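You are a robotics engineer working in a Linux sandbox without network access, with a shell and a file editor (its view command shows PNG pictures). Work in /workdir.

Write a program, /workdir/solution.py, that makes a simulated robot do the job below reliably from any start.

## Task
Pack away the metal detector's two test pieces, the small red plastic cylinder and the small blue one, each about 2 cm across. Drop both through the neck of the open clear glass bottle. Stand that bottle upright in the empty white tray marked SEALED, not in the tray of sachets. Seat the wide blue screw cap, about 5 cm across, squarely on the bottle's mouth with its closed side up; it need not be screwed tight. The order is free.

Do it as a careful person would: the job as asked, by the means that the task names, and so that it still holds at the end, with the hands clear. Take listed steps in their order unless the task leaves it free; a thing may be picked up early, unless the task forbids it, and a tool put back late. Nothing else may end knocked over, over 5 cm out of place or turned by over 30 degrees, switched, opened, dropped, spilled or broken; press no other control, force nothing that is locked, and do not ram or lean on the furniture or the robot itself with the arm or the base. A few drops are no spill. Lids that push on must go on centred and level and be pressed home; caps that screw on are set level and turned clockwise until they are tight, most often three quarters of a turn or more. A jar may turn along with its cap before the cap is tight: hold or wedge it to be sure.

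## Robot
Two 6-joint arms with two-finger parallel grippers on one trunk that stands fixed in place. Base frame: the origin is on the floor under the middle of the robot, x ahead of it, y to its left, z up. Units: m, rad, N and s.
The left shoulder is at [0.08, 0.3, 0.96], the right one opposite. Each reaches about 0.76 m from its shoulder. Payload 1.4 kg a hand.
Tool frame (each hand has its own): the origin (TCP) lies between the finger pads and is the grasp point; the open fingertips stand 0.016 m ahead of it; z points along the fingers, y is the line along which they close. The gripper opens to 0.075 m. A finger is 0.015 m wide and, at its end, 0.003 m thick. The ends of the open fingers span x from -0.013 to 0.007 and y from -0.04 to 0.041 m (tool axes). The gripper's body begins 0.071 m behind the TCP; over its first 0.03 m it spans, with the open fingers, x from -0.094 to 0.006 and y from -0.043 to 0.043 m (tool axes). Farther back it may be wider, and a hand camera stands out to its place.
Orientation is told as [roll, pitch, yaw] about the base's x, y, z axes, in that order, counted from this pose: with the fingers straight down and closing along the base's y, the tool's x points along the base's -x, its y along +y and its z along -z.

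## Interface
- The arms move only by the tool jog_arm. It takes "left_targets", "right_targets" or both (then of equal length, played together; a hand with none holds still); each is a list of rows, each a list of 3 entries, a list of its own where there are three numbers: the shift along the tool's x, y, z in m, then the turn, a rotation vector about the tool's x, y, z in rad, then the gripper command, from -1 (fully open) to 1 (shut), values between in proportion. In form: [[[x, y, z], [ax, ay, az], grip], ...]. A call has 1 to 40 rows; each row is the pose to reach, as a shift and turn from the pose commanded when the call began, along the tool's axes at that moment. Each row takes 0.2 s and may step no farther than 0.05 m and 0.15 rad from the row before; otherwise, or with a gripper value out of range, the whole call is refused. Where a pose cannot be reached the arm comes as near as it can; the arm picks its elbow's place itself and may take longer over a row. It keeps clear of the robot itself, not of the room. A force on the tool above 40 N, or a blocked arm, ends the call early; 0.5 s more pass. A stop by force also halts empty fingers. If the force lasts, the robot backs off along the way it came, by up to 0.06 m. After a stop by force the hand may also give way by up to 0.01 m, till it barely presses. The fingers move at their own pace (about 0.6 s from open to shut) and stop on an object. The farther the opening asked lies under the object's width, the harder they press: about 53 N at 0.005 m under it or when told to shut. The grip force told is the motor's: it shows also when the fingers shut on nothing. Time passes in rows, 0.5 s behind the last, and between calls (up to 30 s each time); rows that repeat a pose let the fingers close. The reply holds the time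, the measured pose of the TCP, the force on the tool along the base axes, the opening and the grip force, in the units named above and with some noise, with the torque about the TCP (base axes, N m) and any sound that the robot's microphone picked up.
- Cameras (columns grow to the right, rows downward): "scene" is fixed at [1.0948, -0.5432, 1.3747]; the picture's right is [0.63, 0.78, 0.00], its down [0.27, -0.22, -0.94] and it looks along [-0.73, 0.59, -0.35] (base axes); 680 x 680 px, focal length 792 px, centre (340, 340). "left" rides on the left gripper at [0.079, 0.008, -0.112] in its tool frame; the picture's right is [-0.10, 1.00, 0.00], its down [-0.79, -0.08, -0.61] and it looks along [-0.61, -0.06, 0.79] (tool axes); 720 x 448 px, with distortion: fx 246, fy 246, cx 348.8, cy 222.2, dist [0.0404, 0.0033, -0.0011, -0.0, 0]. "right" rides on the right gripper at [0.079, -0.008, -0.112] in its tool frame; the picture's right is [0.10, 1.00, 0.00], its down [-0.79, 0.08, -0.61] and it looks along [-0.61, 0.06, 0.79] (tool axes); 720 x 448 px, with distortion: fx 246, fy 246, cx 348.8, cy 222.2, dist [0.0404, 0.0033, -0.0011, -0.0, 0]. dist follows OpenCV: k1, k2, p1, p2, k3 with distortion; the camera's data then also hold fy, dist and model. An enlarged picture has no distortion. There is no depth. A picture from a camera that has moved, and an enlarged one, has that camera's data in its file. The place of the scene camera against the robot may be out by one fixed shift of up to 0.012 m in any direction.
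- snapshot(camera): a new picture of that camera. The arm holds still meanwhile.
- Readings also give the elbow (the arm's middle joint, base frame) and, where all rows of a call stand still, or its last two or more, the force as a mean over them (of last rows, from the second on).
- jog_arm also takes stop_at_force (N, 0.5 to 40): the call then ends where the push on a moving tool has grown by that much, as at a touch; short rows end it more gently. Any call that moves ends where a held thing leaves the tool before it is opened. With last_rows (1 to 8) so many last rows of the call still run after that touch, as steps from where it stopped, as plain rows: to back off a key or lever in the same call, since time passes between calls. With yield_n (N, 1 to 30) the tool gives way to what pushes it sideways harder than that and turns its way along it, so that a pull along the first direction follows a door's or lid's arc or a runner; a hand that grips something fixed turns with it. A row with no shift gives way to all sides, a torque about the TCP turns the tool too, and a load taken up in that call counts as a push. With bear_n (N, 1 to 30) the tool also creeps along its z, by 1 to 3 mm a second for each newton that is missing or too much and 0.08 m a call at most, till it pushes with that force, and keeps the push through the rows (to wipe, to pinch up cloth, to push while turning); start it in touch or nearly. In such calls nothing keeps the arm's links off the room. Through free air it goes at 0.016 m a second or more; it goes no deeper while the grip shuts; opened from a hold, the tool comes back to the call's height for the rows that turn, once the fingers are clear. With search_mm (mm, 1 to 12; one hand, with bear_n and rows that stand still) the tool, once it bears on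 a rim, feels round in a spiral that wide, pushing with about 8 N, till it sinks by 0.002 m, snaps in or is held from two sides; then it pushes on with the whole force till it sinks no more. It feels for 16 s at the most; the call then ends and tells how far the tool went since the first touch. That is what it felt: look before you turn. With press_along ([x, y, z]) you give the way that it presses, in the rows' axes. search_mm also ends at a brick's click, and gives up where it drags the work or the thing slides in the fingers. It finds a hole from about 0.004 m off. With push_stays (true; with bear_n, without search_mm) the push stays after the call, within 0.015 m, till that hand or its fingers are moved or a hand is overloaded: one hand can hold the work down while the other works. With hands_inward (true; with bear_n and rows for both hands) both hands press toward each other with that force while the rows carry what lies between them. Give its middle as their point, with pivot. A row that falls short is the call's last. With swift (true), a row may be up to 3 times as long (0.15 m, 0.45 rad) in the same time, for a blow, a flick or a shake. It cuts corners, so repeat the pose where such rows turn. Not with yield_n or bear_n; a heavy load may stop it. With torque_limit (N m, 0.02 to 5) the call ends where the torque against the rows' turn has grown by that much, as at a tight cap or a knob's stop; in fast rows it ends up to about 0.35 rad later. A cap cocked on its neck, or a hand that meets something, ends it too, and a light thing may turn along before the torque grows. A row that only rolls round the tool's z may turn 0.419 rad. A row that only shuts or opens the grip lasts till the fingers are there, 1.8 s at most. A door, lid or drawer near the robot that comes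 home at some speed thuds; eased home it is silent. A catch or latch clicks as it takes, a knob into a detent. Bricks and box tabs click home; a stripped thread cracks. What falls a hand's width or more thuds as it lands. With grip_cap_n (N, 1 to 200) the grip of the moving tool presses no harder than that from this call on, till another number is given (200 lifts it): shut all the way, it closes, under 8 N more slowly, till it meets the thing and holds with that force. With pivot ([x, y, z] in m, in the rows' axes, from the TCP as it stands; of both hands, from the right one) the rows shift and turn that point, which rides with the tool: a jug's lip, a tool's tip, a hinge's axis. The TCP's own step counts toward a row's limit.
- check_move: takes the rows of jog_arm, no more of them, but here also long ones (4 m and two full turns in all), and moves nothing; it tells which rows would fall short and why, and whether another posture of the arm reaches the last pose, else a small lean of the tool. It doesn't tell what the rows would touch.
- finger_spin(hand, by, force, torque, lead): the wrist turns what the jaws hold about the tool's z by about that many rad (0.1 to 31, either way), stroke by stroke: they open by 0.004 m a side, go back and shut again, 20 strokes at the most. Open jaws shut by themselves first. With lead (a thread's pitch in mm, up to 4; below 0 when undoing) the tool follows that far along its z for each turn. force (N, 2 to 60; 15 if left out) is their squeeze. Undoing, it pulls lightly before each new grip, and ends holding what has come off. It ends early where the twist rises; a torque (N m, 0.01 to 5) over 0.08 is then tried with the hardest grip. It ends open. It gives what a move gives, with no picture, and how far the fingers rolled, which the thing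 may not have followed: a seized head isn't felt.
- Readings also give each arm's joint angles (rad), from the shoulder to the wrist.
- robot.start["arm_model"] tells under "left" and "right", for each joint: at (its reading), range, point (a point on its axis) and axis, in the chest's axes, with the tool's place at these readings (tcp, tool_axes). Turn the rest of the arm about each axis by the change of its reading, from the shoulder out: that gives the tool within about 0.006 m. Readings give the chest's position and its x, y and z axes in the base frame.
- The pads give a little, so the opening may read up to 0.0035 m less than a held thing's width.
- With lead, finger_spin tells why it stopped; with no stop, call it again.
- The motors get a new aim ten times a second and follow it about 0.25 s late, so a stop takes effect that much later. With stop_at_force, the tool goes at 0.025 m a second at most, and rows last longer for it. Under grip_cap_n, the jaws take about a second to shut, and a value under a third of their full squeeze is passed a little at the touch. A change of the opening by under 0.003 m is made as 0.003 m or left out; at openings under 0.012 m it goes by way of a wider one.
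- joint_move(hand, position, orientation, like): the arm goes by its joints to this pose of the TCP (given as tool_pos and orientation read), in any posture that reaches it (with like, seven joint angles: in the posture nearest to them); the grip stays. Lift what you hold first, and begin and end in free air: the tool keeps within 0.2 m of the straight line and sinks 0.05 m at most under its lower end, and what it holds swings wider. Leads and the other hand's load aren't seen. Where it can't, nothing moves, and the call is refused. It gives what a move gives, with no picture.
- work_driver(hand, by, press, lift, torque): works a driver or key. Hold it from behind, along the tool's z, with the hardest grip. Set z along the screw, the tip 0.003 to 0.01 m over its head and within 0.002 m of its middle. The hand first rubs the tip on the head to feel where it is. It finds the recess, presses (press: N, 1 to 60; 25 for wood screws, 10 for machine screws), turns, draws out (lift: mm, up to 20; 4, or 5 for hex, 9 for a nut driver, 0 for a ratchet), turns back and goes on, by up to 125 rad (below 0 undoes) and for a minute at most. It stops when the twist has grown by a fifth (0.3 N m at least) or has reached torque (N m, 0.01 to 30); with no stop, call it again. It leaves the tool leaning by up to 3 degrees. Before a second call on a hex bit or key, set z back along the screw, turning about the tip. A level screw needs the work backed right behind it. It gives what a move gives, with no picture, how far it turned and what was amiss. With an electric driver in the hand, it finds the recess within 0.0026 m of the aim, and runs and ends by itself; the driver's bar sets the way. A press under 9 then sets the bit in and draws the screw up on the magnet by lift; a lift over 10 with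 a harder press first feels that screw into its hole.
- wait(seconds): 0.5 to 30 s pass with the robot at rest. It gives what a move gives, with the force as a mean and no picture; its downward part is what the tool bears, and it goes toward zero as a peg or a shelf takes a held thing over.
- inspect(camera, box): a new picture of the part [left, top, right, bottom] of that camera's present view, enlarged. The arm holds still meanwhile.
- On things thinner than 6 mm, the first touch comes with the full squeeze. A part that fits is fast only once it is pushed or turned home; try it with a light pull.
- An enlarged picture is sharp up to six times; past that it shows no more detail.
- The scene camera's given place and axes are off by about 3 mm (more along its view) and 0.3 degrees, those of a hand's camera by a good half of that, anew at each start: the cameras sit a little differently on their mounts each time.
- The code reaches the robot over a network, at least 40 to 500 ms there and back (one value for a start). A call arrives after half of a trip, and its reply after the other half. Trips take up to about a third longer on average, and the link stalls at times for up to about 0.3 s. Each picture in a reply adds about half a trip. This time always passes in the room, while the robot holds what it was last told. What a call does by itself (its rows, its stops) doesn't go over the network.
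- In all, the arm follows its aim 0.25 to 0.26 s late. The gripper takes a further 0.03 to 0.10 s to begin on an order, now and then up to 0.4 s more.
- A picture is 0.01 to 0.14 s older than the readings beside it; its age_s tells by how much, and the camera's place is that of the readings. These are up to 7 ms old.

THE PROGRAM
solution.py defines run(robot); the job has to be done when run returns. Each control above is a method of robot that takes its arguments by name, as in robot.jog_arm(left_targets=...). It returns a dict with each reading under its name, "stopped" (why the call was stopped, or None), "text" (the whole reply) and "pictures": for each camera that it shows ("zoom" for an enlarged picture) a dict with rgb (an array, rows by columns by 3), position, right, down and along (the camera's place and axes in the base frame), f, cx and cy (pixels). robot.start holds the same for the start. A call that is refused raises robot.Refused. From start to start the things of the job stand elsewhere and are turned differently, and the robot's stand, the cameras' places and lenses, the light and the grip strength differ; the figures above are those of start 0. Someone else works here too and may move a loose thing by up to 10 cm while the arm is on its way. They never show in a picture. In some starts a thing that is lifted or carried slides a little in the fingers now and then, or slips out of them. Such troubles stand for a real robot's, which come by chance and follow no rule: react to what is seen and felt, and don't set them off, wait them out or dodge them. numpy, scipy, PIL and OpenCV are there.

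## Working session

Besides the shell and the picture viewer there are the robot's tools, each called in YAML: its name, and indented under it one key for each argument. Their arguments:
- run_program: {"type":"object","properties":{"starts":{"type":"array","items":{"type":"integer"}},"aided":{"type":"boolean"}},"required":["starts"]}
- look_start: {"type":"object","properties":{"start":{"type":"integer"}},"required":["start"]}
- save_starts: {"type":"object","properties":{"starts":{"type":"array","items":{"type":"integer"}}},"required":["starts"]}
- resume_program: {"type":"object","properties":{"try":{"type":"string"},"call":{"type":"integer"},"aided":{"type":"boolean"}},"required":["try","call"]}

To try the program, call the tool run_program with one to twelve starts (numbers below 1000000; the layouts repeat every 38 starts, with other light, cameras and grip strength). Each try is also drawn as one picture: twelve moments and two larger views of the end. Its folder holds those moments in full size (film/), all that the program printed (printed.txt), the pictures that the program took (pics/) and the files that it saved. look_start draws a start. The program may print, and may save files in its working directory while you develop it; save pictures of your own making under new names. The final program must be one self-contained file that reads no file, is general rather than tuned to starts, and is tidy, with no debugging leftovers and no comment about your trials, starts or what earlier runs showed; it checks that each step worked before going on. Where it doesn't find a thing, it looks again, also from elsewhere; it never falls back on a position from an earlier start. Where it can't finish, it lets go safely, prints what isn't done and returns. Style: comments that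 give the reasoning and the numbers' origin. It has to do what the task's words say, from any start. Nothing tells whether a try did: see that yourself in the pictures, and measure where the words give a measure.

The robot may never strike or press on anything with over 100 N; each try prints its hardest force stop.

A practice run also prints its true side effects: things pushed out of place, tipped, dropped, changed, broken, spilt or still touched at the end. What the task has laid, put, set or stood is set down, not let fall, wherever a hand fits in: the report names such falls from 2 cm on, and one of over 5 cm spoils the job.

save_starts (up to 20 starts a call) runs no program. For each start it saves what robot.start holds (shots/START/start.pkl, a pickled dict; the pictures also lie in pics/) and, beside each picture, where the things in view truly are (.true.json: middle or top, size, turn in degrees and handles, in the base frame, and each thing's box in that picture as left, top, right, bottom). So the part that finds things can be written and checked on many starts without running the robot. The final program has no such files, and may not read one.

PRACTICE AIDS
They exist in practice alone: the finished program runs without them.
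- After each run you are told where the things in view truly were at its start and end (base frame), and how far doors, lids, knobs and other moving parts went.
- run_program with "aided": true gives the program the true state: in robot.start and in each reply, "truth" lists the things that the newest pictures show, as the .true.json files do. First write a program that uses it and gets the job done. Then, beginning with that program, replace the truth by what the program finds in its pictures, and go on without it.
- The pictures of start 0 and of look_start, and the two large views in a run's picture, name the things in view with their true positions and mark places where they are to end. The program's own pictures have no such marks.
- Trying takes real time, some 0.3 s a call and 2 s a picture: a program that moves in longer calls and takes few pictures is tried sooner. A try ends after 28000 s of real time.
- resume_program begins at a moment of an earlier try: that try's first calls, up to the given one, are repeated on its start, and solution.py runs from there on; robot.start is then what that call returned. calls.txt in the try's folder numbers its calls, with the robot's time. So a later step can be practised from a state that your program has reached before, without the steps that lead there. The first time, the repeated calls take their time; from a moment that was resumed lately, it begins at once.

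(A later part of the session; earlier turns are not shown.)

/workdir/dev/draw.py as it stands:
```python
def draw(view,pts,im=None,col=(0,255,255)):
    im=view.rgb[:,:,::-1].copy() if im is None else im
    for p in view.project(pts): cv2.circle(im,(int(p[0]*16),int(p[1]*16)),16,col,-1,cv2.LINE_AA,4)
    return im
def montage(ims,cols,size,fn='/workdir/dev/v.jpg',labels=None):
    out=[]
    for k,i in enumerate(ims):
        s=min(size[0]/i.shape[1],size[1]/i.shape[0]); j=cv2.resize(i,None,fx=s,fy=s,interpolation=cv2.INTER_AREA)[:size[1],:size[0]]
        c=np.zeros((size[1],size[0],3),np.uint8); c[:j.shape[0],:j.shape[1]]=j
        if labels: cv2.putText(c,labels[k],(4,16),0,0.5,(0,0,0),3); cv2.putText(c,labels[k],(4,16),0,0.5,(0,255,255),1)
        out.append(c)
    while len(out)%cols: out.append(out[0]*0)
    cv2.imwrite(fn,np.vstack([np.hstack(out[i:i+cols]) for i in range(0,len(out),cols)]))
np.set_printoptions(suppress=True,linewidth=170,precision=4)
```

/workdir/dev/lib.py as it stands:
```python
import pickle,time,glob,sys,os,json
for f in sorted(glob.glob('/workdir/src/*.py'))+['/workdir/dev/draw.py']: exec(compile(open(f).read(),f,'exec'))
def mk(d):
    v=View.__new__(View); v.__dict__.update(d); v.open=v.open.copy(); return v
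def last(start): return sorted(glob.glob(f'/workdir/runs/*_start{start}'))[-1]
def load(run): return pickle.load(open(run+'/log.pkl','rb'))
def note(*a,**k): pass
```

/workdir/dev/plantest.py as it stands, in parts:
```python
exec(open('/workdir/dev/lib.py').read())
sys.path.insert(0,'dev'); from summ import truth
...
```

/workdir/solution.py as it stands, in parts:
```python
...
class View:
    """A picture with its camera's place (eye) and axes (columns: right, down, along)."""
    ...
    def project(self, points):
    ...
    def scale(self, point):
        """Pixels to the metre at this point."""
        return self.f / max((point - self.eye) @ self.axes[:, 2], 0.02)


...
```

View /workdir/dev/v.jpg

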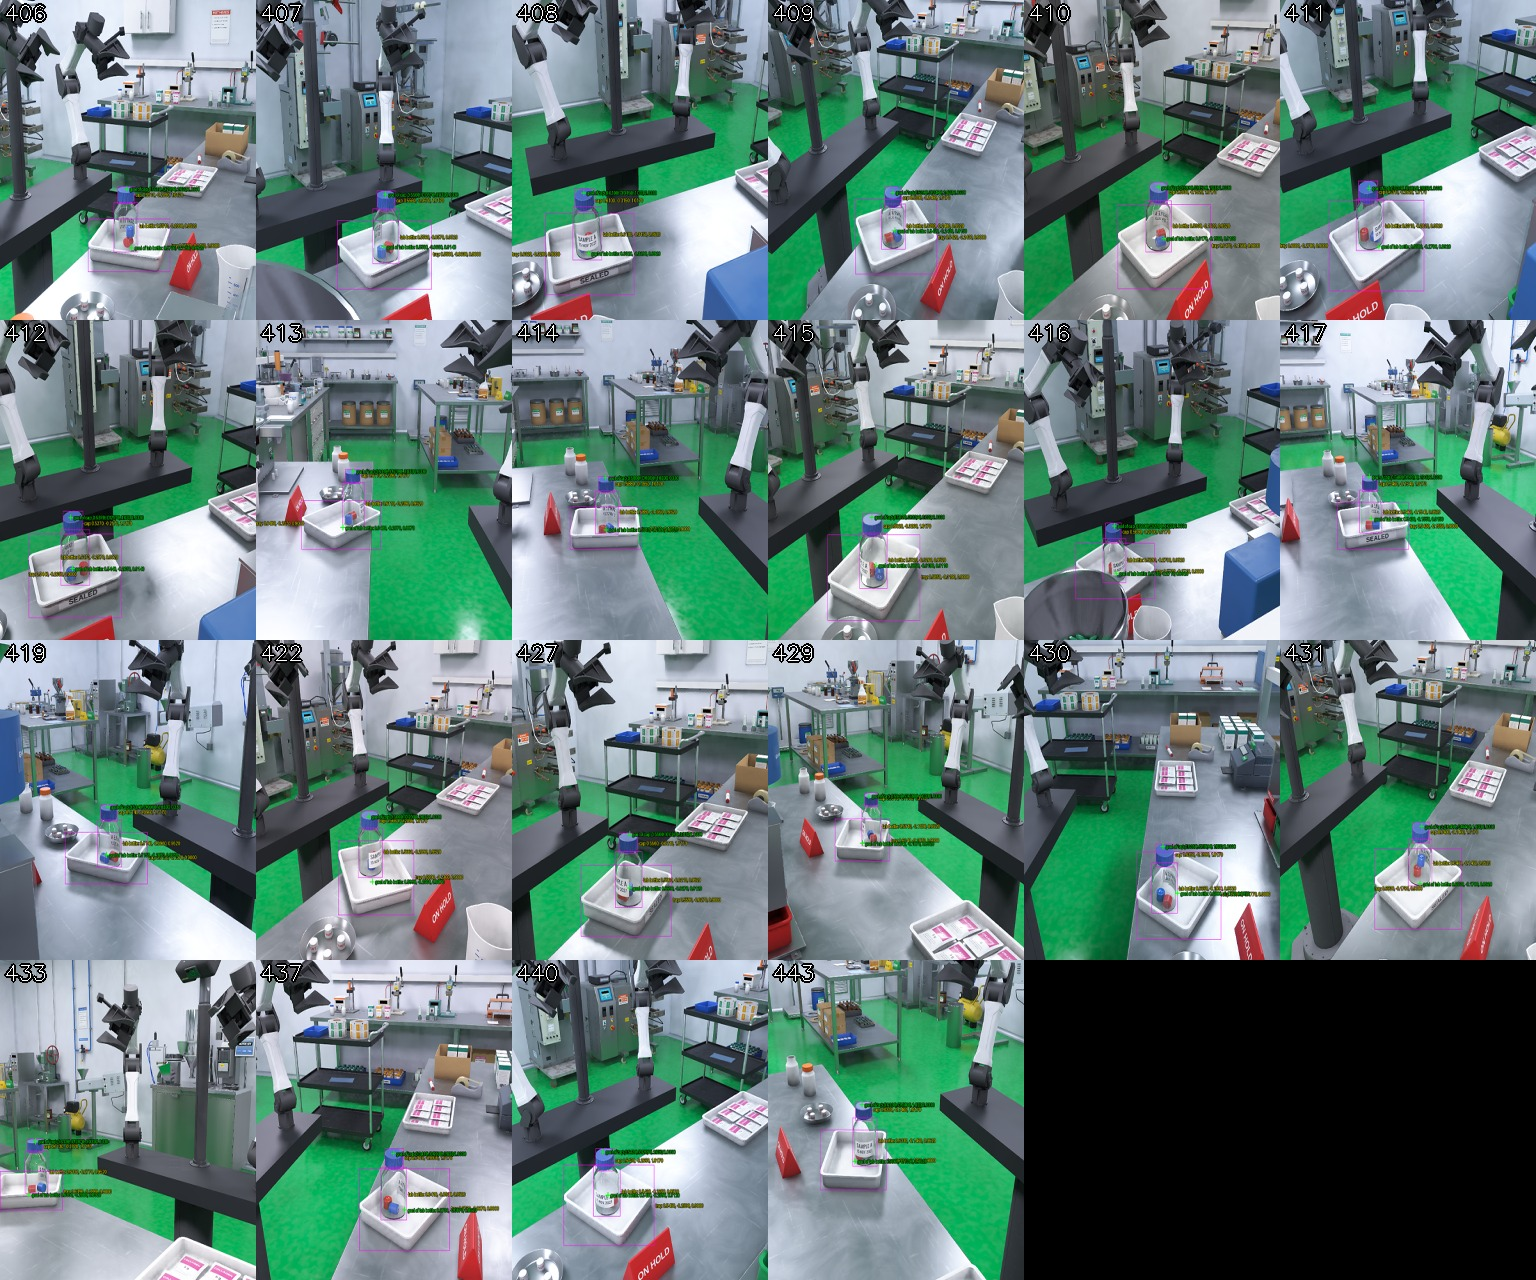

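```bash
cd /workdir && python3 - <<'E'
exec(open('dev/lib.py').read())
ends={429:(.591,-.11),430:(.635,-.199),431:(.64,-.146),443:(.633,-.146),437:(.641,-.093),419:(.514,-.096),422:(.566,-.209),427:(.556,-.021),433:(.613,-.277),440:(.543,-.265)}
cols=[]
for s,(x,y) in ends.items():
    col=[]
    for cam in ('left','right','scene'):
        f=sorted(glob.glob(f'runs/047_start{s}/pics/*_{cam}.png'))[-1]
        j=json.load(open(f[:-4]+'.json')); j['rgb']=cv2.imread(f)
        v=View(j); u,w=v.project(np.array([x,y,.95])); h=int(0.13*v.scale(np.array([x,y,.95])))
        t=cv2.resize(cv2.getRectSubPix(j['rgb'],(2*h,2*h),(float(u),float(w))),(270,270),interpolation=cv2.INTER_CUBIC)
        cv2.putText(t,f'{s} {cam}',(4,20),0,0.6,(0,0,0),3); col.append(t)
    cols.append(np.vstack(col))
cv2.imwrite('dev/v.jpg',np.vstack([np.hstack(cols[:5]),np.hstack(cols[5:])]),[1,92])
E
md5sum solution.py runs/047_start440/solution.py
```

```text
5ee10814cd61760fefff8cff26264d3f  solution.py
5ee10814cd61760fefff8cff26264d3f  runs/047_start440/solution.py
```

View /workdir/dev/v.jpg

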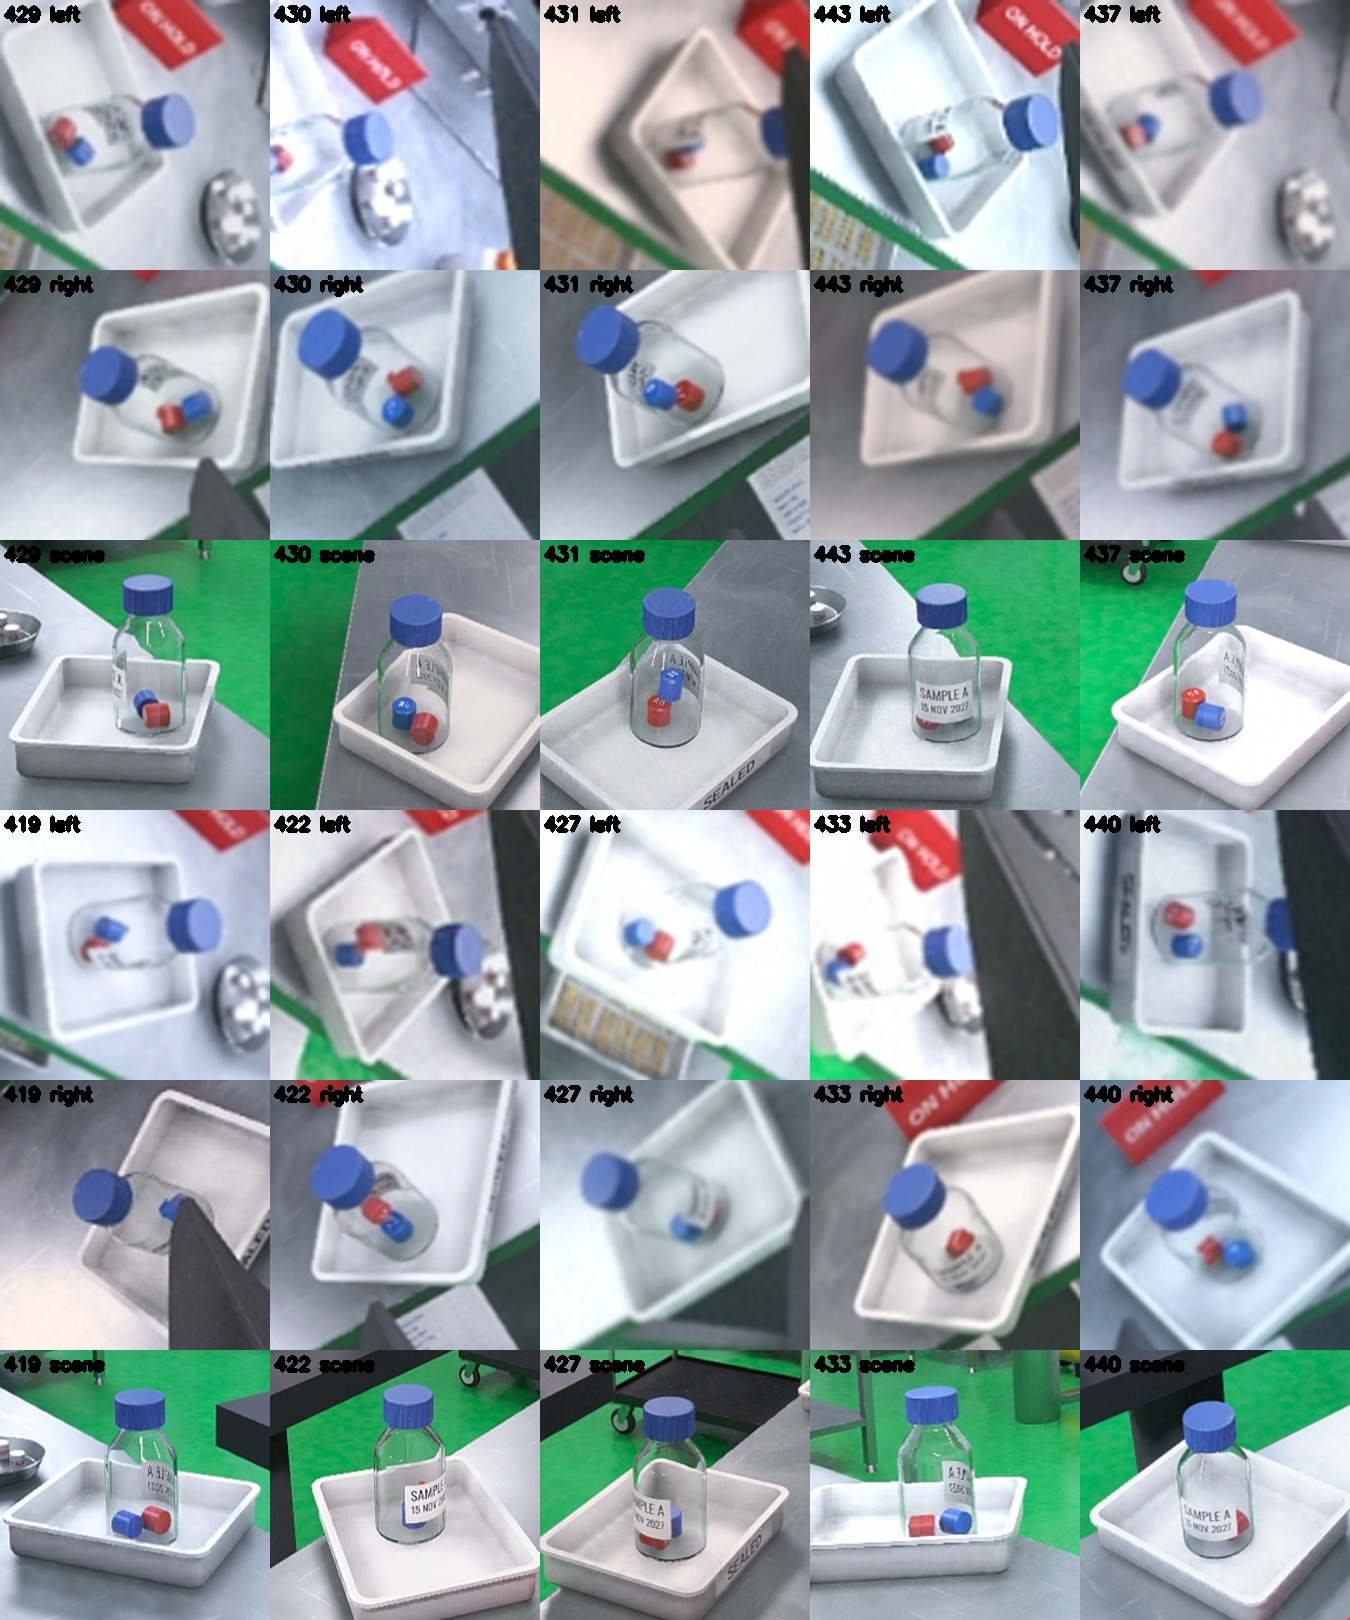

